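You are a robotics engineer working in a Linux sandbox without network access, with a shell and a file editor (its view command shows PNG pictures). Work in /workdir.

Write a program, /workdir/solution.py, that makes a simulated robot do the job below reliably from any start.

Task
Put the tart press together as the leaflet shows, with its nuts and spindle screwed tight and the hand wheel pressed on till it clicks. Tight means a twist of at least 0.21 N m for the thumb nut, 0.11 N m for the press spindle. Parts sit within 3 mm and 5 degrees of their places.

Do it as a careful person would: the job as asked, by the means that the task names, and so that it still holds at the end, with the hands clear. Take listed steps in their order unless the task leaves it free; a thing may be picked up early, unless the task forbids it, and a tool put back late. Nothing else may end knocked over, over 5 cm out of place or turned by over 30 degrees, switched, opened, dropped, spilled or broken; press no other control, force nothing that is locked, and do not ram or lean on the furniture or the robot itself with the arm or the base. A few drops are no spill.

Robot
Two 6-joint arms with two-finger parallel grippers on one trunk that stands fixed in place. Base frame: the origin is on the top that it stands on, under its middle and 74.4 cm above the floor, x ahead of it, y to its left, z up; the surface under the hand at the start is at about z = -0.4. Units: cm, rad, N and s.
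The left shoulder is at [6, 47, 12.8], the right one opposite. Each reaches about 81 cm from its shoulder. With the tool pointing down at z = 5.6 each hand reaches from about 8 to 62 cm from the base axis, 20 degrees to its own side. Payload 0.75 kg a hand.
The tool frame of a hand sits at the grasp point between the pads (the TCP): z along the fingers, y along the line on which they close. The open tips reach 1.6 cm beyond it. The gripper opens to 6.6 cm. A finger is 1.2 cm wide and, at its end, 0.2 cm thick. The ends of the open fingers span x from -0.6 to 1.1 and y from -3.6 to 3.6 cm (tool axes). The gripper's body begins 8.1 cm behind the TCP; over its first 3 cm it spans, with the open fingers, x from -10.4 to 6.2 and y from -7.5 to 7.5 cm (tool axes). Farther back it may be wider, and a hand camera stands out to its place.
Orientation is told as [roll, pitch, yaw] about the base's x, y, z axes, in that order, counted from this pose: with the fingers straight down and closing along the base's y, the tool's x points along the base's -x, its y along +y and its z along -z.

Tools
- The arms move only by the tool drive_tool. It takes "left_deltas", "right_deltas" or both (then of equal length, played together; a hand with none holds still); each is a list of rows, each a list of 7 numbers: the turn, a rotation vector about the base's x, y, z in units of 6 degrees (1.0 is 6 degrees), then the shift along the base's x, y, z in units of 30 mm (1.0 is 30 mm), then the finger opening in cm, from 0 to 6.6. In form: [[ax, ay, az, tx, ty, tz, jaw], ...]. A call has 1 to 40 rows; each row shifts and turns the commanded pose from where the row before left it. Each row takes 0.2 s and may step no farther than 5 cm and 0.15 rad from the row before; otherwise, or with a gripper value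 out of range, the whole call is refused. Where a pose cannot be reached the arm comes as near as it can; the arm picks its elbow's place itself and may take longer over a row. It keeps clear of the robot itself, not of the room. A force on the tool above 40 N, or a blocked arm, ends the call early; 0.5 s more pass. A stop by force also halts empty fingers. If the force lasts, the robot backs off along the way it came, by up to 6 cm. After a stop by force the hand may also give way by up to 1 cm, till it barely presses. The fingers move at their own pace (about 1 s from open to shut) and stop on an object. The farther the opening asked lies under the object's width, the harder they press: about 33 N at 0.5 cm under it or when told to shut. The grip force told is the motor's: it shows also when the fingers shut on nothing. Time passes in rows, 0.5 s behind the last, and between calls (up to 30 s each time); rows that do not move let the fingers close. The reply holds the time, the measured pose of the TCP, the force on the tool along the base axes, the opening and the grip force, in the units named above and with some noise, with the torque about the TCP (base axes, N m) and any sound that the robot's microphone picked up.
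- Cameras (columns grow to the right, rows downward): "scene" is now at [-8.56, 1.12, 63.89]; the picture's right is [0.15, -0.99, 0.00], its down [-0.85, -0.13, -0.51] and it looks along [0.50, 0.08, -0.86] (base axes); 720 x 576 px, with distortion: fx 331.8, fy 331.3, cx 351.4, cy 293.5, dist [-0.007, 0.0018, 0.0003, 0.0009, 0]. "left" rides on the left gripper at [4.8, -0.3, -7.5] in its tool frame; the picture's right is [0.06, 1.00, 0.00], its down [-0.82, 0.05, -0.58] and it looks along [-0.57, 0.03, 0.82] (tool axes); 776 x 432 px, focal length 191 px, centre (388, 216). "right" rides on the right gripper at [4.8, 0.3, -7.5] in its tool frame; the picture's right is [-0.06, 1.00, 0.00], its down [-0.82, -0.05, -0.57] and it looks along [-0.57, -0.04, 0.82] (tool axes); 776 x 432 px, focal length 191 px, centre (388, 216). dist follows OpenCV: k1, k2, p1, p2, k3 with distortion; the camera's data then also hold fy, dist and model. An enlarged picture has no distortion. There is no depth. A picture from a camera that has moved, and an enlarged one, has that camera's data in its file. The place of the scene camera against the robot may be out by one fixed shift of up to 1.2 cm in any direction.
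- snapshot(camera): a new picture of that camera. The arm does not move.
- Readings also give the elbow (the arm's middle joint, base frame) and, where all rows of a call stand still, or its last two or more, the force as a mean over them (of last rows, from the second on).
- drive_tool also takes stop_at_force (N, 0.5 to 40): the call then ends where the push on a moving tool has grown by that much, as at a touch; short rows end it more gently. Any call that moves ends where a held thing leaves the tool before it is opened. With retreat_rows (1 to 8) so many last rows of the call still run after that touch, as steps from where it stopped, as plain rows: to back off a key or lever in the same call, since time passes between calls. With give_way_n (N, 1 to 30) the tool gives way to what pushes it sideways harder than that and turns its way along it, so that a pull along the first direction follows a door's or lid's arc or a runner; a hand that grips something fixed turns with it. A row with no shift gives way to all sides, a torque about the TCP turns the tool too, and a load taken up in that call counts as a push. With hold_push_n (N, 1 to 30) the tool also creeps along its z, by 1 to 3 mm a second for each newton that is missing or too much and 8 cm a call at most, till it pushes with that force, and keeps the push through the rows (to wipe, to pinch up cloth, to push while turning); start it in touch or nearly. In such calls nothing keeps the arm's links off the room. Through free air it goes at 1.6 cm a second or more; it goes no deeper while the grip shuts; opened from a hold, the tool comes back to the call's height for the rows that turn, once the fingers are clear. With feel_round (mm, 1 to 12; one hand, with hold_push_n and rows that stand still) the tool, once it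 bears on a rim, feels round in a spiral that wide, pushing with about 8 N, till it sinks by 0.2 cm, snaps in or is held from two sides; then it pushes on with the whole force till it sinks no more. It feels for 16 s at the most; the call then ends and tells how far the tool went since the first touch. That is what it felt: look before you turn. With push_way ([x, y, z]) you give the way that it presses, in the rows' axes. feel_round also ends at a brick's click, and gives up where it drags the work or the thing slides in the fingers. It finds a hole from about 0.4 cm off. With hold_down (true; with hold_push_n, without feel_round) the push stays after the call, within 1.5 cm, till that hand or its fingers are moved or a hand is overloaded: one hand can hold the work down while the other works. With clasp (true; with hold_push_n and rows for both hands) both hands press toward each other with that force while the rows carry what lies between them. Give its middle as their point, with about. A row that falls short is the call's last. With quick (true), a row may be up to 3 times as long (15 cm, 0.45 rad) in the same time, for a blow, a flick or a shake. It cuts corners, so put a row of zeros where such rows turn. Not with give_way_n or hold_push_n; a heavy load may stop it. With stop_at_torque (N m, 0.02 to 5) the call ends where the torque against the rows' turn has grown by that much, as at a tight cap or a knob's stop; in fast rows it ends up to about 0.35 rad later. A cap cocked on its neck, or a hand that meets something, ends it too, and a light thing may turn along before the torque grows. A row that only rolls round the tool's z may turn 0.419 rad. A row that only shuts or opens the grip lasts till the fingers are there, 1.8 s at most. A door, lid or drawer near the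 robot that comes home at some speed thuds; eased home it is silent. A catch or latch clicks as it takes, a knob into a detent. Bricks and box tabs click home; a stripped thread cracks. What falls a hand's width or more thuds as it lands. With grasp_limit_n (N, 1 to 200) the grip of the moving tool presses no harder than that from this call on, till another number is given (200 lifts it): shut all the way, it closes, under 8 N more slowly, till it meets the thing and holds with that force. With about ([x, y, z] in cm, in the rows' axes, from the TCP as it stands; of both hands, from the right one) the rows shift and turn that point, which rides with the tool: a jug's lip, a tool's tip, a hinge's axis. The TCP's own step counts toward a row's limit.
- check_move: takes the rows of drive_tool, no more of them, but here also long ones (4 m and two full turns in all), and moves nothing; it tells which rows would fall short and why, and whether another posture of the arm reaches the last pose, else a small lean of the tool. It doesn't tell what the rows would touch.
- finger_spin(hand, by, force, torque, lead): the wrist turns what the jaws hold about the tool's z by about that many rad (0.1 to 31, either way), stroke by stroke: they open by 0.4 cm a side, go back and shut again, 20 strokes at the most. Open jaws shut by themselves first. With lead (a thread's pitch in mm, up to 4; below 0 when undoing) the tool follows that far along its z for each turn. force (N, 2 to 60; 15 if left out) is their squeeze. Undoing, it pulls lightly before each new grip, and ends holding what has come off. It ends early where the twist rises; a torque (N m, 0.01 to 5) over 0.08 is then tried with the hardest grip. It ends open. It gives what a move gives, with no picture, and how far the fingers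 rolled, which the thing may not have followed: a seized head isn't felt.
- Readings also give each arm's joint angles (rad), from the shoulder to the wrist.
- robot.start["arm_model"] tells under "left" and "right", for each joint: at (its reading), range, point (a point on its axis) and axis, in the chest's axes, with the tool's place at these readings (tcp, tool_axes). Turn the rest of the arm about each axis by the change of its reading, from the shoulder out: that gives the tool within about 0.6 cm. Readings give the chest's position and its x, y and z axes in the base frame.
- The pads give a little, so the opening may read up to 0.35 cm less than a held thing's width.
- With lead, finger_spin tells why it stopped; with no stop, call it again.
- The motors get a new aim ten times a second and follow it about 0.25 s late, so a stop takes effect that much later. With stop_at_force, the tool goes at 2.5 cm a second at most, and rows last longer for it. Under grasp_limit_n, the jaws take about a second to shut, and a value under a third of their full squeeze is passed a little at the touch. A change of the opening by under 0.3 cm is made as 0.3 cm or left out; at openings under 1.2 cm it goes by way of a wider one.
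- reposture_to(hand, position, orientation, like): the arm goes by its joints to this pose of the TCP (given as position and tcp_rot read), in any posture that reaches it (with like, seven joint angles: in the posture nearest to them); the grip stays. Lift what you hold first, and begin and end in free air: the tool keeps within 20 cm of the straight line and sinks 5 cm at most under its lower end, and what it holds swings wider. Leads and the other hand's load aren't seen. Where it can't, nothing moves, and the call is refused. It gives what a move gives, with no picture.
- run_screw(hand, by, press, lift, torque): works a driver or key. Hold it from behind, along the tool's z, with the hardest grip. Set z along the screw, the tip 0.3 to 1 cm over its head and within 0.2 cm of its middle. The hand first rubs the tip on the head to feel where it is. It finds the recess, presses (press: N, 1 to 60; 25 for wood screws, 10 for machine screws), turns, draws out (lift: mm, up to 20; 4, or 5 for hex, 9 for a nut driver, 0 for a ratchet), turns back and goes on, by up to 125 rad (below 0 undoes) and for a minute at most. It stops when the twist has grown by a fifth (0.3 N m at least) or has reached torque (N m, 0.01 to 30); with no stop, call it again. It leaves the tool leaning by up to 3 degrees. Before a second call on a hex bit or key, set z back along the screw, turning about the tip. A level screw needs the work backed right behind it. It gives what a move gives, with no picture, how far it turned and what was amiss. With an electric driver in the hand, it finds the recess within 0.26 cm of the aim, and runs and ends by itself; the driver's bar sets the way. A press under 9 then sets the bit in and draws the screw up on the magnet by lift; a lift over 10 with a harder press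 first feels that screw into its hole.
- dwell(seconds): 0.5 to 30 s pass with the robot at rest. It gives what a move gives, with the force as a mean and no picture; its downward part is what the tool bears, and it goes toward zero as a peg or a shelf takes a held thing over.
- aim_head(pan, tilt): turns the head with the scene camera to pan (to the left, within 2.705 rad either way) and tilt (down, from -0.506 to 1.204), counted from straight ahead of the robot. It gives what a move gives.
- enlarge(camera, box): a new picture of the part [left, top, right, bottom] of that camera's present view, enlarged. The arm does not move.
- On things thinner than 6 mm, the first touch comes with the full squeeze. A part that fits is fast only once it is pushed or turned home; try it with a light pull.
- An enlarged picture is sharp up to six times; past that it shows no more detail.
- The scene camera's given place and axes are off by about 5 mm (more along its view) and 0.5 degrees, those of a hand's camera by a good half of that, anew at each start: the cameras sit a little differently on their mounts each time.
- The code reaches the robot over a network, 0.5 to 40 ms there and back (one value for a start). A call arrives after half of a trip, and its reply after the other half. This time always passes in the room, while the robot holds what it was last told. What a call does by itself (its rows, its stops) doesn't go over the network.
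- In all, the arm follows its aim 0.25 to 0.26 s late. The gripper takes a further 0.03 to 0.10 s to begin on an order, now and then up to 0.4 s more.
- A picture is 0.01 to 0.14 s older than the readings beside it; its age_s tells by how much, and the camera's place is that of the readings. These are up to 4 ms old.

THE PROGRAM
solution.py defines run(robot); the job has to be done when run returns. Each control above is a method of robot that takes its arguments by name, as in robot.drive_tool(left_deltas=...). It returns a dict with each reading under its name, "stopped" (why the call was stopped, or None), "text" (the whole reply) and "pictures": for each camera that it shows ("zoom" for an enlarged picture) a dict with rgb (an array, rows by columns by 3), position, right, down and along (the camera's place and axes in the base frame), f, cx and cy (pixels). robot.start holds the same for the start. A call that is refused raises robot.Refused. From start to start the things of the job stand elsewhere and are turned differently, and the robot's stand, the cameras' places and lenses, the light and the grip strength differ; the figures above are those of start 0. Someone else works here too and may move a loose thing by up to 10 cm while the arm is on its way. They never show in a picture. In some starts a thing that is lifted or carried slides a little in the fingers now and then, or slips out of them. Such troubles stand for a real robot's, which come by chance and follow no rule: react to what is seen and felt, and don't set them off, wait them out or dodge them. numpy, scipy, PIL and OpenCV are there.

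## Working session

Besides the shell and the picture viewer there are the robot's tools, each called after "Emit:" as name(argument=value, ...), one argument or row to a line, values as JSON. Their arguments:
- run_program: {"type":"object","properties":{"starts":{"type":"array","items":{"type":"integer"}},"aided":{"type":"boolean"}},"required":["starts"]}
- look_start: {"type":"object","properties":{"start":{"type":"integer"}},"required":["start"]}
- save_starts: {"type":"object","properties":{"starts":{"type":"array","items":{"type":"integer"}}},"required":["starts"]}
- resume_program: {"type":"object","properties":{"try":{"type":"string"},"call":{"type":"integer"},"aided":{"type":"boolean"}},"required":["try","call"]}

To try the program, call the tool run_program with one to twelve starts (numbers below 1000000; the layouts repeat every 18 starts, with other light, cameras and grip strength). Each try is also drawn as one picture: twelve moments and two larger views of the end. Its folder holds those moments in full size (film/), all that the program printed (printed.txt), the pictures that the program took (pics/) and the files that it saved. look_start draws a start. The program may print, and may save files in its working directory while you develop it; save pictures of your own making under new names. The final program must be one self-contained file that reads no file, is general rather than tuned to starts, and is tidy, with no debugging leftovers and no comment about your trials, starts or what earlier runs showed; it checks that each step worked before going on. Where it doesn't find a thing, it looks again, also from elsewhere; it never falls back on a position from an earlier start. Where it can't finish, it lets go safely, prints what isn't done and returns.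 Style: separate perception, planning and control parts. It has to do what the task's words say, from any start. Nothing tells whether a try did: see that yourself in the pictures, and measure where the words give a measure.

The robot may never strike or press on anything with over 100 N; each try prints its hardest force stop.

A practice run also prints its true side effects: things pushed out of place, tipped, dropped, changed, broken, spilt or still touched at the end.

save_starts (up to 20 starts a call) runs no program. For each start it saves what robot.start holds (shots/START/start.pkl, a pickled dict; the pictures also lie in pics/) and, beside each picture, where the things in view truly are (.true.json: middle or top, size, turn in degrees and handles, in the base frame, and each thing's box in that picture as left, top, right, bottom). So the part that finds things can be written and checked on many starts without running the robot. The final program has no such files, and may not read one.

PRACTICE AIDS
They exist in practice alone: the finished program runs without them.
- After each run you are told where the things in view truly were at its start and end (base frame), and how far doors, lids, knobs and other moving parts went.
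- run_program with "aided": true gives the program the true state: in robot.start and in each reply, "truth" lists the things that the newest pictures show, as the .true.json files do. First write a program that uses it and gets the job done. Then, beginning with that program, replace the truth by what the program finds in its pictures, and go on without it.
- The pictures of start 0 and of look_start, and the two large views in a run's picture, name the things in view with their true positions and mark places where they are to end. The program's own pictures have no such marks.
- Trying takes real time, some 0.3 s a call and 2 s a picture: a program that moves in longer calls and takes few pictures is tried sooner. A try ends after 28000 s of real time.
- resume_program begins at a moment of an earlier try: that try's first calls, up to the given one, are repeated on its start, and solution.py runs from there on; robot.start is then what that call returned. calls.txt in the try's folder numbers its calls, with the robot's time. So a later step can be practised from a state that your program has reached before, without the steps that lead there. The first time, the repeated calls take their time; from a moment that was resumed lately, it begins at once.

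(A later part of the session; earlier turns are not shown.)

```bash
cd /workdir && ls && wc -l src/*.py && cat mk.sh
```

```text
bak
dev
mk.sh
mont.py
ov.sh
pics
runs
shots
solution.py
src
start0
   114 src/a_head.py
   221 src/b_shapes.py
   107 src/c_parts.py
    92 src/d_arm.py
   144 src/e_picture.py
   271 src/f_world.py
   239 src/g_detect.py
   281 src/h_plan.py
   138 src/i_control.py
   185 src/j_work.py
   212 src/k_task.py
  2004 total
#!/bin/bash
# mk.sh [state.pkl [experiment.py]] : development build ; mk.sh final : clean build
cd /workdir; cat src/*.py > solution.py
[ "$1" = final ] && exit 0
[ -n "$1" ] && echo "RESUME='/workdir/$1'" >> solution.py || echo "RESUME=None" >> solution.py
cat dev/debug.py $2 >> solution.py; python -c "import ast;ast.parse(open('/workdir/solution.py').read())"
```

```bash
cd /workdir && cat src/a_head.py src/c_parts.py src/d_arm.py
```

```text
"""Puts the tart press together as its leaflet shows.

Lengths are in cm, angles in rad.  A pose is a 4 x 4 matrix.
"""
import collections
import contextlib
import functools
import itertools

import cv2
import numpy as np
from scipy.spatial import cKDTree
from scipy.spatial.transform import Rotation

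cv2.setNumThreads(1)

HANDS = ("left", "right")
UP = np.array([0.0, 0.0, 1.0])
FINGERS_DOWN = np.diag([-1.0, 1.0, -1.0])


class Setback(Exception):
    """A step has not worked."""


# ======================================================================
# Geometry
# ======================================================================

def unit(v):
    return v / np.maximum(np.linalg.norm(v, axis=-1, keepdims=True), 1e-12)


def rotation(vector):
    return cv2.Rodrigues(np.array(vector, float))[0]


def rotation_vector(matrix):
    return Rotation.from_matrix(matrix).as_rotvec()


def turn_between(a, b):
    """The shortest rotation that takes direction a to direction b."""
    axis = np.cross(a, b)
    return rotation(unit(axis) * np.arctan2(np.linalg.norm(axis), np.dot(a, b)))


def angle_between(a, b):
    return float(np.arctan2(np.linalg.norm(np.cross(a, b)), np.dot(a, b)))


def wrapped(angle, period=2 * np.pi):
    return (angle + period / 2) % period - period / 2


def pose(position=(0, 0, 0), axes=None):
    result = np.eye(4)
    result[:3, 3] = position
    if axes is not None:
        result[:3, :3] = axes
    return result


def upright(position, yaw=0.0):
    return pose(position, rotation(UP * yaw))


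def yaw_of(frame):
    return float(np.arctan2(frame[1, 0], frame[0, 0]))


def inverse(frame):
    return pose(-frame[:3, :3].T @ frame[:3, 3], frame[:3, :3].T)


def carried(frame, points):
    return np.asarray(points, float) @ frame[:3, :3].T + frame[:3, 3]


def shifted(frame, shift):
    return pose(frame[:3, 3] + shift, frame[:3, :3])


def raised(frame, height):
    return shifted(frame, UP * height)


def nudged(frame, twist):
    """The frame, shifted by twist[:3] and turned by twist[3:] in its own axes."""
    return frame @ pose(twist[:3], rotation(twist[3:]))


def twist_between(a, b):
    """The twist that nudges frame a into frame b."""
    step = inverse(a) @ b
    return np.r_[step[:3, 3], rotation_vector(step[:3, :3])]


def adjoint(frame):
    """Takes a twist from the frame's axes to those of its parent."""
    result = np.zeros((6, 6))
    result[:3, :3] = result[3:, 3:] = frame[:3, :3]
    result[:3, 3:] = np.cross(frame[:3, 3], frame[:3, :3].T).T
    return result


def turned_about(frame, point, turn):
    return pose(point + turn @ (frame[:3, 3] - point), turn @ frame[:3, :3])


def flat_distance(a, b):
    return float(np.hypot(a[0] - b[0], a[1] - b[1]))


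# ======================================================================
# The kit
# ======================================================================

PILLARS, SEATS = (-9.7, 9.7), (-3.7, 3.7)
SHOULDER_TOP, STUD_TOP = 14.05, 16.7


def drilled(length, width, height, holes, chamfer=0.08):
    slab = Slab(length, width, height, 0.64, 0.02, [(x, radius + chamfer + 0.02) for x, radius in holes])
    return [slab] + [bore(x, radius, 0, height, chamfer) for x, radius in holes]


SHAPES = {
    "base": Shape(
        Slab(25, 11, 2.12, 0.3, 0.14, [(x, 1.05) for x in SEATS]),
        *[Lathe([(2.76, 2.12), (2.76, 2.8), (1.09, 2.8), (1.0, 2.7), (1.0, 2.2), (0, 2.2)], x) for x in SEATS],
        *[Lathe([(0.8, 2.12), (0.8, SHOULDER_TOP - 0.1), (0.7, SHOULDER_TOP), (0, SHOULDER_TOP)], x) for x in PILLARS],
        *[Lathe([(0.39, SHOULDER_TOP), (0.39, STUD_TOP - 0.1), (0.29, STUD_TOP), (0, STUD_TOP)], x, 0.015)
          for x in PILLARS]),
    "peg": Shape(Lathe([(0, 0), (0.8, 0), (0.94, 0.14), (0.94, 1.64), (0.8, 1.78), (0, 1.78)])),
    "die": Shape(Lathe([(1.0, 0), (2.72, 0), (2.8, 0.08), (2.8, 2.57), (2.76, 2.61), (2.44, 2.61), (1.7, 1.22),
                        (1.14, 1.22), (1.0, 1.08), (1.0, 0)])),
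    "tin": Shape(Lathe([(0, 0), (1.6, 0), (2.66, 2.07), (1.55, 0.08), (0, 0.08)], rough=0.06)),
    "spring": Shape(Lathe([(0.95, 0), (1.25, 0), (1.4, 0.15), (1.4, 6.75), (1.25, 6.9), (1.1, 6.9), (0.95, 6.75),
                           (0.95, 0)], rough=0.05, creases=False)),
    "plate": Shape(*drilled(23.22, 5.62, 1.2, [(x, 1.22) for x in PILLARS] + [(x, 2.22) for x in SEATS])),
    "bush": Shape(Lathe([(0.85, 0), (0.95, 0), (1.04, 0.1), (1.04, 1.2), (1.45, 1.2), (1.45, 2.2), (0.95, 2.2),
                         (0.85, 2.1), (0.85, 0)])),
    "punch": Shape(Lathe([(0, 0), (1.39, 0), (2.15, 1.7), (2.15, 3.52), (2.6, 3.52), (2.6, 4.52), (0.6, 4.52),
                          (0.6, 5.4), (0.5, 5.5), (0, 5.5)])),
    "bar": Shape(*drilled(11.01, 2.81, 1.2, [(x, 0.67) for x in SEATS])),
    "bridge": Shape(*drilled(23.21, 3.61, 1.6, [(x, 0.45) for x in PILLARS]),
                    Lathe([(1.5, 1.6), (1.5, 2.34), (1.44, 2.4), (0.74, 2.4), (0.64, 2.3), (0.64, 1.6)])),
    "nut": Shape(Lathe([(0, 0), (0.9, 0), (0.9, 0.35), (1.46, 0.35), (1.46, 1.57), (0, 1.57)], rough=0.05),
                 Lathe([(0.46, 1.58), (0.38, 1.575)])),
    "spindle": Shape(Lathe([(0, 0), (0.46, 0), (0.56, 0.1), (0.56, 4.4)], rough=0.04),
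                     Lathe([(0, 4.4), (1.39, 4.4), (1.39, 5.8), (0, 5.8)], rough=0.02),
                     Lathe([(0.5, 5.8), (0.5, 6.9), (0.4, 7.0), (0, 7.0)])),
    "wheel": Shape(Lathe([(0, 0), (1.37, 0), (1.37, 1.5)]),
                   Lathe([(0, 1.5), (2.76, 1.5), (2.76, 2.4), (2.46, 2.7), (1.95, 2.7), (1.75, 2.33), (0, 2.33)],
                         rough=0.05)),
    "block": Shape(*drilled(6.02, 6.02, 2.9, [(0, 0.7)])),
    "leaflet": Shape(Board(41.75, 30.2, np.pi / 6, np.linspace(0.92, 27.3, 4), np.linspace(-20.18, 20.18, 6)),
                     Board(41.75, 18, np.pi / 2)),
}

COUNTS = {"leaflet": 1, "base": 1, "peg": 2, "die": 2, "tin": 2, "spring": 2, "plate": 1, "bush": 2, "punch": 2,
          "bar": 1, "bridge": 1, "nut": 2, "spindle": 1, "wheel": 1, "block": 1}
COLOURS = {"leaflet": "printed", "base": "green", "peg": "blue", "die": "yellow", "tin": "metal", "spring": "yellow",
           "plate": "pale", "bush": "dark", "punch": "pale", "bar": "blue", "bridge": "green", "nut": "dark",
           "spindle": "metal", "wheel": "red", "block": "brown"}

# Where a part is gripped: its width there, the height of that place, how far the fingertips go past it, the squeeze.
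Grip = collections.namedtuple("Grip", "width height depth force")
GRIPS = {"peg": Grip(1.88, 1.25, 0.45, 20), "die": Grip(5.6, 1.6, 0.8, 25), "tin": Grip(5.32, 2.0, 0.75, 6),
         "spring": Grip(2.8, 6.2, 0.7, 15), "plate": Grip(5.62, 0.7, 0.5, 200), "bush": Grip(2.9, 1.8, 0.4, 20),
         "punch": Grip(5.2, 4.12, 0.4, 25), "bar": Grip(2.81, 0.7, 0.5, 25), "bridge": Grip(3.61, 0.85, 0.6, 200),
         "nut": Grip(2.92, 1.0, 0.6, 20), "spindle": Grip(2.78, 5.1, 0.7, 200), "wheel": Grip(5.52, 2.0, 0.7, 25),
         "base": Grip(5.52, 2.55, 0.3, 200)}
SCREWED = ("nut", "spindle")


# ======================================================================
# The robot's build
# ======================================================================

# Sections of a finger in tool axes: z, least and most x, and its inner and outer y beyond half the opening.
FINGER_SECTIONS = np.array([(1.62, -0.23, 0.8, 0.0, 0.2), (-3.4, -2.0, 1.9, 0.4, 2.4),
                            (-4.6, -2.6, 2.6, 0.4, 2.7), (-7.3, -2.7, 2.5, 0.4, 2.95)])
# A finger's outline as the hand's camera sees it, and the stretches of it that serve as landmarks.
FINGER_OUTLINE = np.array([(1.91, 2.6, -4.0), (0.762, 0.169, 1.684), (0.8, -0.019, 1.603),
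                           (-0.226, -0.008, 1.638), (-2.216, 0.544, -4.0)])
FINGER_STRETCHES = ((0, 0.45, 0.97, 18), (2, 0.15, 0.85, 7), (3, 0.03, 0.6, 18))
# Boxes of the gripper's body in tool axes: rail, back plate, camera, camera housing and its bracket, motors.
BODY_BOXES = (((-2.0, -7.6, -10), (2.3, 7.6, -7.2)), ((-3.3, -5.0, -10), (2.9, 5.0, -9.3)),
              ((2.3, -1.4, -9.2), (6.3, 1.4, -6.9)), ((-11.4, -2.2, -13.7), (-6.5, 2.2, -9.3)),
              ((-6.5, -2.0, -13.5), (-4.0, 2.0, -11.0)), ((-4.1, -2.2, -17), (3.0, 2.2, -9.3)))
# Boxes of the trunk and of the mast that leans back from it to the head.
TRUNK_BOXES = ([((-4.6, -4.6, 0), (4.6, 4.6, 4)), ((-3.2, -3.2, 4), (3.2, 3.2, 13))]
               + [((-0.5 - 0.29 * z, -2, z), (5.2 - 0.29 * z, 2, z + 6)) for z in range(13, 55, 6)])


def box_corners(low, high):
    return np.array(list(itertools.product(*zip(low, high))), float)


def beam_corners(a, b, half):
    length = np.linalg.norm(b - a)
    return carried(pose(a, turn_between(UP, unit(b - a))), box_corners((-half,) * 3, (half, half, length + half)))


def finger_pieces(opening):
    """The corners of the convex pieces of both fingers."""
    return [np.array([(x, side * (opening / 2 + y), s[0]) for s in pair for x in s[1:3] for y in s[3:]])
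            for side in (-1, 1) for pair in zip(FINGER_SECTIONS, FINGER_SECTIONS[1:])]


def finger_edges(opening):
    rows = []
    for i, first, last, count in FINGER_STRETCHES:
        a, b = FINGER_OUTLINE[i:i + 2] + (0, opening / 2, 0)
        for share, mirror in itertools.product(np.linspace(first, last, count), ((1, 1, 1), (1, -1, 1))):
            rows.append(np.r_[(a + share * (b - a)) * mirror, unit(b - a) * mirror, 0, 0, 0, 1, 0])
    return np.array(rows)


def about_y(angle):
    c, s = np.cos(angle), np.sin(angle)
    return np.array([[c, 0, s], [0, 1, 0], [-s, 0, c]])


def about_z(angle):
    c, s = np.cos(angle), np.sin(angle)
    return np.array([[c, -s, 0], [s, c, 0], [0, 0, 1]])


class Arm:
    """The kinematics of one arm.  Both arms count their six angles the same way."""

    def __init__(self, start, hand):
        self.hand, model = hand, start["arm_model"][hand]
        points = np.array(model["point"]) + start["chest position"]
        self.shoulder = points[1]
        upper, fore = points[3] - points[1], points[5] - points[3]
        self.upper, self.fore = np.linalg.norm(upper), np.linalg.norm(fore)
        self.tool = np.linalg.norm(np.array(model["tcp"]) - model["point"][5])
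        self.kink = model["at"][3] - angle_between(upper, fore)
        self.limits = np.array(model["range"])[[0, 1, 3, 4, 5, 6]]

    def links(self, angles):
        """The tool's pose, and a point on each joint's axis with that axis."""
        waist = about_z(angles[0])
        forearm = waist @ about_y(angles[1] + angles[2]) @ about_z(angles[3])
        tool = forearm @ about_y(angles[4]) @ about_z(angles[5])
        elbow = self.shoulder + self.upper * waist @ about_y(angles[1] + self.kink)[:, 2]
        wrist = elbow + self.fore * forearm[:, 2]
        points = np.array([self.shoulder, self.shoulder, elbow, wrist, wrist, wrist])
        axes = np.array([UP, waist[:, 1], waist[:, 1], forearm[:, 2], forearm[:, 1], tool[:, 2]])
        return pose(wrist + self.tool * tool[:, 2], tool), points, axes

    def forward(self, angles):
        return self.links(angles)[0]

    def jacobian(self, angles):
        tool, points, axes = self.links(angles)
        return np.vstack([np.cross(axes, tool[:3, 3] - points).T, axes.T])

    def levers(self, angles):
        """For each joint, a measure of the lever that gravity has on it."""
        tool, points, axes = self.links(angles)
        return (np.cross(UP, carried(tool, (0, 0, -10)) - points) * axes).sum(1) / (1, 40, 30, 10, 10, 1)

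    def solve(self, tool):
        """The angles for a pose of the tool, elbow up and wrist bent; None beyond reach."""
        wrist = tool[:3, 3] - self.tool * tool[:3, 2] - self.shoulder
        cosine = (wrist @ wrist - self.upper ** 2 - self.fore ** 2) / (2 * self.upper * self.fore)
        if abs(cosine) >= 1:
            return None
        bend, waist = np.arccos(cosine), np.arctan2(wrist[1], wrist[0])
        lean = (np.arctan2(np.hypot(wrist[0], wrist[1]), wrist[2])
                - np.arctan2(self.fore * np.sin(bend), self.upper + self.fore * cosine))
        rest = (about_z(waist) @ about_y(lean + bend)).T @ tool[:3, :3]
        return np.array([waist, lean - self.kink, bend + self.kink, np.arctan2(rest[1, 2], rest[0, 2]),
                         np.arccos(np.clip(rest[2, 2], -1, 1)), np.arctan2(rest[2, 1], -rest[2, 0])])

    def read(self, reply):
        """The angles that agree best with the rounded readings of both the joints and the tool."""
        angles = np.delete(reply[self.hand + "_joint angles"], 2) * ((-1, 1, 1, -1, 1, -1) if self.hand == "left" else 1)
        told, tool = read_tool(reply, self.hand), self.forward(angles)
        weights = np.array([0.08, 0.08, 0.08, 0.8, 0.8, 0.8])
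        miss = np.r_[(told - tool)[:3, 3], rotation_vector(told[:3, :3] @ tool[:3, :3].T)] * weights
        slopes = self.jacobian(angles) * weights[:, None]
        return angles + np.linalg.solve(slopes.T @ slopes + np.eye(6), miss @ slopes)


class TrueArm:
    """An arm whose foot, joints and tool are off by known errors.  Angles are those that the motors tell."""

    def __init__(self, arm, foot, joint_errors, wobble):
        self.arm, self.foot, self.joint_errors, self.wobble = arm, foot, joint_errors, wobble
        self.shoulder = carried(foot, arm.shoulder)

    def forward(self, angles):
        return self.foot @ self.arm.forward(angles + self.joint_errors(angles)) @ self.wobble

    def joints(self, angles):
        return carried(self.foot, self.arm.links(angles + self.joint_errors(angles))[1])

    def solve(self, tool):
        true = self.arm.solve(inverse(self.foot) @ tool @ inverse(self.wobble))
        return None if true is None else true - self.joint_errors(true - self.joint_errors(true))


def read_tool(reply, hand):
    """The tool's pose as the motors tell it."""
    return pose(reply[hand + "_position"], Rotation.from_euler("xyz", reply[hand + "_tcp_rot"]).as_matrix() @ FINGERS_DOWN)
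```

```bash
cd /workdir && cat src/h_plan.py
```

```text
# ======================================================================
# Planning
# ======================================================================

# A thing's place; from what height above it the thing comes straight down; how far above it the fingers let go.
Goal = collections.namedtuple("Goal", "pose rise gap")
Choice = collections.namedtuple("Choice", "cost hand tool")
NO_CHOICE = Choice(np.inf, None, None)
PICK_RISE = 3.5
JOINT_LEVERS = np.array([45, 45, 35, 20, 20, 10])


def cheapest(choices):
    return min(choices, key=lambda choice: choice.cost, default=NO_CHOICE)


def box_points(low, high, spacing):
    return np.array(list(itertools.product(*[np.linspace(a, b, 2 + int((b - a) / spacing)) for a, b in zip(low, high)])))


def box_gaps(beyond):
    """Signed distances from a box, given how far points lie beyond its sides."""
    return np.linalg.norm(np.maximum(beyond, 0), axis=-1) + np.minimum(beyond.max(-1), 0)


def body_gap(points):
    boxes = np.array(BODY_BOXES)[:, :, None]
    return box_gaps(np.maximum(boxes[:, 0] - points, points - boxes[:, 1])).min(initial=np.inf)


def finger_gap(points, narrowest, widest):
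    x, y, z = points.T
    back, front, inner, outer = (np.interp(-z, -FINGER_SECTIONS[:, 0], column) for column in FINGER_SECTIONS.T[1:])
    beyond = [np.maximum(back - x, x - front), np.maximum(narrowest / 2 + inner - abs(y), abs(y) - widest / 2 - outer),
              np.maximum(z - FINGER_SECTIONS[0, 0], FINGER_SECTIONS[-1, 0] - z)]
    return box_gaps(np.stack(beyond, 1)).min(initial=np.inf)


class Room:
    """What one arm has to keep clear of, and the ways that it can take."""

    HULL = np.concatenate([box_points(*box, 4.0) for box in BODY_BOXES])
    TRUNK = np.concatenate([box_points(*box, 1.5) for box in TRUNK_BOXES])
    PEDESTAL = Lathe([(7.0, 0), (7.0, 9), (5.5, 16), (0, 16)]).skin(1.5)
    LEAST_BEND = 0.3

    def __init__(self, world, heights, hand, ignored=()):
        self.hand, self.arm, self.heights = hand, world.kinematics(hand), heights
        self.points = np.concatenate(
            [carried(world.pose(thing), thing.shape.skin) for thing in world.known()
             if thing not in ignored and thing.holder not in HANDS]
            + [self.TRUNK] + [self.PEDESTAL + arm.shoulder * (1, 1, 0) for arm in world.arms.values()])
        self.tree = cKDTree(self.points)
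        self.wide_heights = cv2.dilate(heights, disc(3))
        self.limits = world.arms[hand].limits + (0.06, -0.06)
        self.limits[2, 0], self.limits[4, 0] = world.arms[hand].kink + self.LEAST_BEND, 0.3
        self.limits[3] = (-2.2, 2.2)

    def solve(self, tool, margin=0.0):
        angles = self.arm.solve(tool)
        if angles is not None and within(angles, self.limits[:, 0] + margin, self.limits[:, 1] - margin):
            return angles
        return None

    def hand_gap(self, tool, narrowest, widest):
        points = carried(inverse(tool), self.points)
        points = points[within(points, (-14, -10, -19), (9, 10, 4))]
        hull, tips = carried(tool, self.HULL), carried(tool, np.concatenate(finger_pieces(widest)))
        return min(body_gap(points) - 0.2, finger_gap(points, narrowest, widest),
                   (hull[:, 2] - self.heights[map_index(hull)]).min() - 0.6,
                   (tips[:, 2] - self.heights[map_index(tips)]).min() * 10, 2.0)

    def arm_gap(self, angles):
        shoulder, _, elbow, wrist = self.arm.joints(angles)[:4]
        line = np.concatenate([np.linspace((shoulder + elbow) / 2, elbow, 5), np.linspace(elbow, wrist, 11)])
        return min(self.tree.query(line, distance_upper_bound=8)[0].min() - 3.8,
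                   (line[:, 2] - self.wide_heights[map_index(line)]).min() - 3.5,
                   body_gap(carried(inverse(self.arm.forward(angles)), line[:-3])) - 2.6, 2.0)

    def load_gap(self, frame, shape):
        points = carried(frame, shape.skin[::4])
        return min(self.tree.query(points, distance_upper_bound=3)[0].min() - 0.3,
                   (points[:, 2] - self.heights[map_index(points)]).min())

    def cost(self, tool, rise, narrowest, widest):
        """How awkward it is to come straight down to a pose of the tool; infinite if that cannot be done."""
        ends = [self.solve(tool, 0.04), self.solve(raised(tool, rise), 0.02)]
        if ends[0] is None or ends[1] is None or np.abs(ends[0] - ends[1]).max() > 1.2:
            return np.inf
        gap = self.hand_gap(tool, narrowest, widest)
        if gap < 0.08 or min(self.arm_gap(angles) for angles in ends) < 0.3:
            return np.inf
        margins = np.minimum(np.min(ends, 0) - self.limits[:, 0], self.limits[:, 1] - np.max(ends, 0))
        return (0.3 / max(self.hand_gap(raised(tool, 1.0), narrowest, widest), 0.08) + 0.02 / gap
                + (0.05 / (margins + 0.03)).sum() + 2.0 * max(0.45 - (np.min(ends, 0) - self.limits[:, 0])[2], 0)
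                + 0.1 * abs(ends[0][3]) + 0.03 * abs(ends[0][5]))

    def line(self, start, end):
        """Angles along a straight line between two poses of the tool, as far as it can be followed."""
        twist = twist_between(start, end)
        count = 1 + int(np.linalg.norm(twist * (1, 1, 1, 20, 20, 20)))
        steps = (self.solve(nudged(start, twist * (i + 1) / count), -0.05) for i in range(count))
        return list(itertools.takewhile(lambda angles: angles is not None, steps))

    def posture(self, bearing, reach, height, yaw=0.0, tilt=0.0):
        """A pose of the tool, told from the shoulder."""
        place = self.arm.shoulder * (1, 1, 0) + about_z(bearing) @ (reach, 0, height)
        return pose(place, about_z(bearing) @ about_y(-tilt) @ about_z(yaw) @ FINGERS_DOWN)

    def route(self, start, end, opening, load=None):
        """A free way between two sets of angles, as the corners of straight lines in the joints."""
        def gap_at(angles):
            tool = self.arm.forward(angles)
            return min(self.hand_gap(tool, opening, opening), self.arm_gap(angles) + 1.0,
                       self.load_gap(tool @ load.local, load.shape) if load else np.inf)

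        def ways_out(angles):
            tool = self.arm.forward(angles)
            reach = flat_distance(tool[:3, 3], self.arm.shoulder)
            lifts = [self.solve(raised(tool, height - tool[2, 3])) for height in (14, 22, 29) if height > tool[2, 3] + 1]
            hubs = [self.solve(self.posture(angles[0], hub, height))
                    for hub, height in ((np.clip(reach - 4, 22, 48), 24), (np.clip(reach - 8, 26, 42), 32), (24, 24))]
            lifts = [lift for lift in lifts if lift is not None and np.abs(lift - angles).max() < 2]
            hubs = [np.r_[hub[:5], roll] for hub in hubs if hub is not None for roll in (angles[5], 0)]
            return ([[angles]] + [[angles, stop] for stop in lifts + hubs]
                    + [[angles, lift, hub] for lift in lifts[-2:] for hub in hubs])

        @functools.lru_cache(maxsize=None)
        def is_free(a, b):
            steps = np.linspace(a, b, 3 + int(np.linalg.norm(np.subtract(a, b) * JOINT_LEVERS) / 2))
            for i in sorted(range(len(steps)), key=lambda i: i % 4):
                needed = min([1.5] + [gap - 0.1 + 0.15 * np.linalg.norm((steps[i] - at) * JOINT_LEVERS)
                                      for at, gap in end_gaps])
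                if gap_at(steps[i]) < needed:
                    return False
            return True

        end_gaps = [(angles, gap_at(angles)) for angles in (start, end)]
        routes = [np.array(out + back[::-1]) for out, back in itertools.product(ways_out(start), ways_out(end))]
        for corners in sorted(routes, key=lambda way: np.linalg.norm(np.diff(way, axis=0) * JOINT_LEVERS, axis=1).sum()):
            if all(is_free(tuple(a), tuple(b)) for a, b in zip(corners, corners[1:])):
                return list(corners[1:])
        return None


def openings(kind):
    """The opening of the fingers on a part, and as they come and go."""
    return GRIPS[kind].width, min(GRIPS[kind].width + 1.3, 6.6)


def spins(shape, frame, step):
    """The turns about its own axis after which a thing offers the same sides to level fingers."""
    if not shape.round:
        return np.array([0, np.pi])
    if abs(frame[2, 2]) < 0.9:
        return np.arctan2(frame[2, 1], frame[2, 0]) + np.array([0, np.pi])
    return np.arange(0, 2 * np.pi, step)


def grasp(kind, frame, tilt, along=0.0):
    """The tool's pose that grips a thing across its y axis, leaning by tilt about that axis."""
    grip = GRIPS[kind]
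    pad = np.array([0.0 if kind in SCREWED and tilt == 0 else 0.25, 0, FINGER_SECTIONS[0, 0] - grip.depth])
    tool = frame @ pose((along, 0, grip.height), about_y(tilt) @ FINGERS_DOWN) @ pose(-pad)
    return raised(tool, max(0.0, 0.18 - carried(tool, np.concatenate(finger_pieces(grip.width)))[:, 2].min()))


class Planner:
    """Chooses hands, grasps and stopovers that bring one thing to its goal."""

    FAIR_COST = 2.9

    def __init__(self, world, terrain, thing):
        self.thing, self.heights, self.bare = thing, *terrain
        self.rooms = {hand: Room(world, self.heights, hand, [thing]) for hand in HANDS}

    def taking(self, hand, frame, tilt, along=0.0):
        kind, shape = self.thing.kind, self.thing.shape
        tools = [grasp(kind, frame @ upright((0, 0, 0), spin), tilt, along) for spin in spins(shape, frame, 0.17)]
        return cheapest(Choice(self.rooms[hand].cost(tool, PICK_RISE, *openings(kind)), hand, tool) for tool in tools)

    def placing(self, hand, held, goal):
        """The best pose of the tool in which to let go of the thing, held as it is."""
        tools = [raised(goal.pose, goal.gap) @ upright((0, 0, 0), spin) @ inverse(held)
                 for spin in spins(self.thing.shape, np.eye(4), 0.085)]
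        return cheapest(Choice(self.rooms[hand].cost(tool, goal.rise - goal.gap, *openings(self.thing.kind)), hand, tool)
                        for tool in tools if abs(tool[2, 1]) < 0.3)

    def direct(self, frame, goal, most_tilt, hands=HANDS):
        """The best grasp with which the thing goes from a pose to its goal in one move."""
        best = NO_CHOICE
        for tilt, hand in itertools.product(np.radians([0, 12, -12, 24, -24, 36, -36, 45, -45, 54, -54]), hands):
            if abs(tilt) > most_tilt or 3 * abs(tilt) + 1 > best.cost:
                break
            taking = self.taking(hand, frame, tilt)
            if taking.cost < best.cost:
                cost = taking.cost + self.placing(hand, inverse(taking.tool) @ frame, goal).cost + 3 * abs(tilt)
                best = cheapest([best, taking._replace(cost=cost)])
        return best

    def spots(self, hand, goal):
        """Free places on the table, first those that lie well for this hand and for the one nearest to the goal."""
        shoulders = [self.rooms[hand].arm.shoulder,
                     min((room.arm.shoulder for room in self.rooms.values()),
                         key=lambda shoulder: flat_distance(shoulder, goal.pose[:3, 3]))]
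        free = self.bare.copy()
        free[map_index(self.rooms[hand].points)] = False
        space = cv2.distanceTransform(free.astype(np.uint8), cv2.DIST_L2, 5)
        costs = -2.0 * np.minimum(space, self.thing.shape.radius + 5)
        for shoulder in shoulders:
            costs += np.maximum(np.abs(np.linalg.norm((MAP_CELLS - shoulder)[..., :2], axis=2) - 40) - 7, 0)
        costs[space < min(self.thing.shape.radius, 4) + 2.5] = np.inf
        for _ in range(14):
            best = np.unravel_index(np.argmin(costs), MAP_SIZE)
            if np.isfinite(costs[best]):
                yield MAP_CELLS[best]
                costs[np.linalg.norm(MAP_CELLS - MAP_CELLS[best], axis=2) < 6] = np.inf

    def stopover(self, hand, held, goal, most_tilt, rest=np.eye(4)):
        """A place on the table where a held thing can be put down and, if upright, taken on to its goal."""
        shape, room = self.thing.shape, self.rooms[hand]
        standing = rest[2, 2] > 0.99
        yaws = [0.0] if shape.round and standing else np.arange(0, np.pi * (2 - standing), np.pi / 6)
        for spot, yaw in itertools.product(self.spots(hand, goal), yaws):
            stop = Goal(upright(spot, yaw) @ rest, PICK_RISE, 0.0)
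            skin = carried(stop.pose, shape.skin)
            if (self.bare[map_index(skin)].all() and room.tree.query(skin, distance_upper_bound=2)[0].min() > 1.5
                    and self.placing(hand, held, stop._replace(gap=0.2)).cost < np.inf
                    and (not standing or most_tilt is None or self.direct(stop.pose, goal, most_tilt).cost < np.inf)):
                return stop
        return None

    def indirect(self, frame, goal, most_tilt):
        """A grasp and a stopover that bring the thing nearer to its goal, or nearer to upright."""
        shape = self.thing.shape
        lean = angle_between(frame[:3, 2], UP)
        tilts = np.radians(np.arange(-180, 180, 9))
        alongs = (0.0,) if shape.round else (0.0, -2.0, 2.0, -4.0, 4.0)
        takings = [(choice.cost + 2 * max(abs(tilt), abs(abs(tilt) - lean)) + 0.5 * abs(along), choice)
                   for tilt, along, hand in itertools.product(tilts[np.abs(np.abs(tilts) - lean) < 1.1], alongs, HANDS)
                   for choice in [self.taking(hand, frame, tilt, along)] if choice.cost < np.inf]
        takings = [choice for _, choice in sorted(takings, key=lambda entry: entry[0])]
        for rest in shape.rests:
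            goal_lean = angle_between(rest[:3, 2], UP)
            fitting = [taking for taking in takings
                       if abs(angle_between(-taking.tool[:3, 2], frame[:3, 2]) - goal_lean) < 1.1]
            for taking in fitting[:6] if goal_lean < max(lean - 0.8, 0.1) else []:
                stop = self.stopover(taking.hand, inverse(taking.tool) @ frame, goal, most_tilt, rest)
                if stop:
                    return taking, stop
        return NO_CHOICE, None

    def first_grasp(self, frame, goal, most_tilt):
        """The grasp to begin with: for a single move, unless that is awkward and a stopover is to be had."""
        choice = self.direct(frame, goal, most_tilt)
        if choice.cost > self.FAIR_COST:
            taking, stop = self.indirect(frame, goal, most_tilt)
            if stop and (choice.cost == np.inf or self.direct(stop.pose, goal, most_tilt).cost < choice.cost - 0.8):
                return taking
        if choice.cost == np.inf:
            raise Setback(f"no grasp suits the {self.thing.kind}")
        return choice

    def next_stop(self, hand, held, goal, most_tilt):
        """Where a held thing goes next: to its goal, or to a stopover."""
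        tilt = angle_between(held[:3, 2], -UP)
        cost = self.placing(hand, held, goal._replace(gap=max(goal.gap, 0.2))).cost + 3 * tilt
        if tilt > most_tilt + 0.15:
            cost = np.inf
        if cost > self.FAIR_COST - 0.4:
            for rest in self.thing.shape.rests:
                stop = self.stopover(hand, held, goal, most_tilt, rest)
                if stop and (cost == np.inf or self.direct(stop.pose, goal, most_tilt).cost < cost - 0.4):
                    return stop
                if cost < np.inf:
                    break
        if cost == np.inf:
            raise Setback(f"there is no place for the {self.thing.kind} as it is held")
        return goal
```

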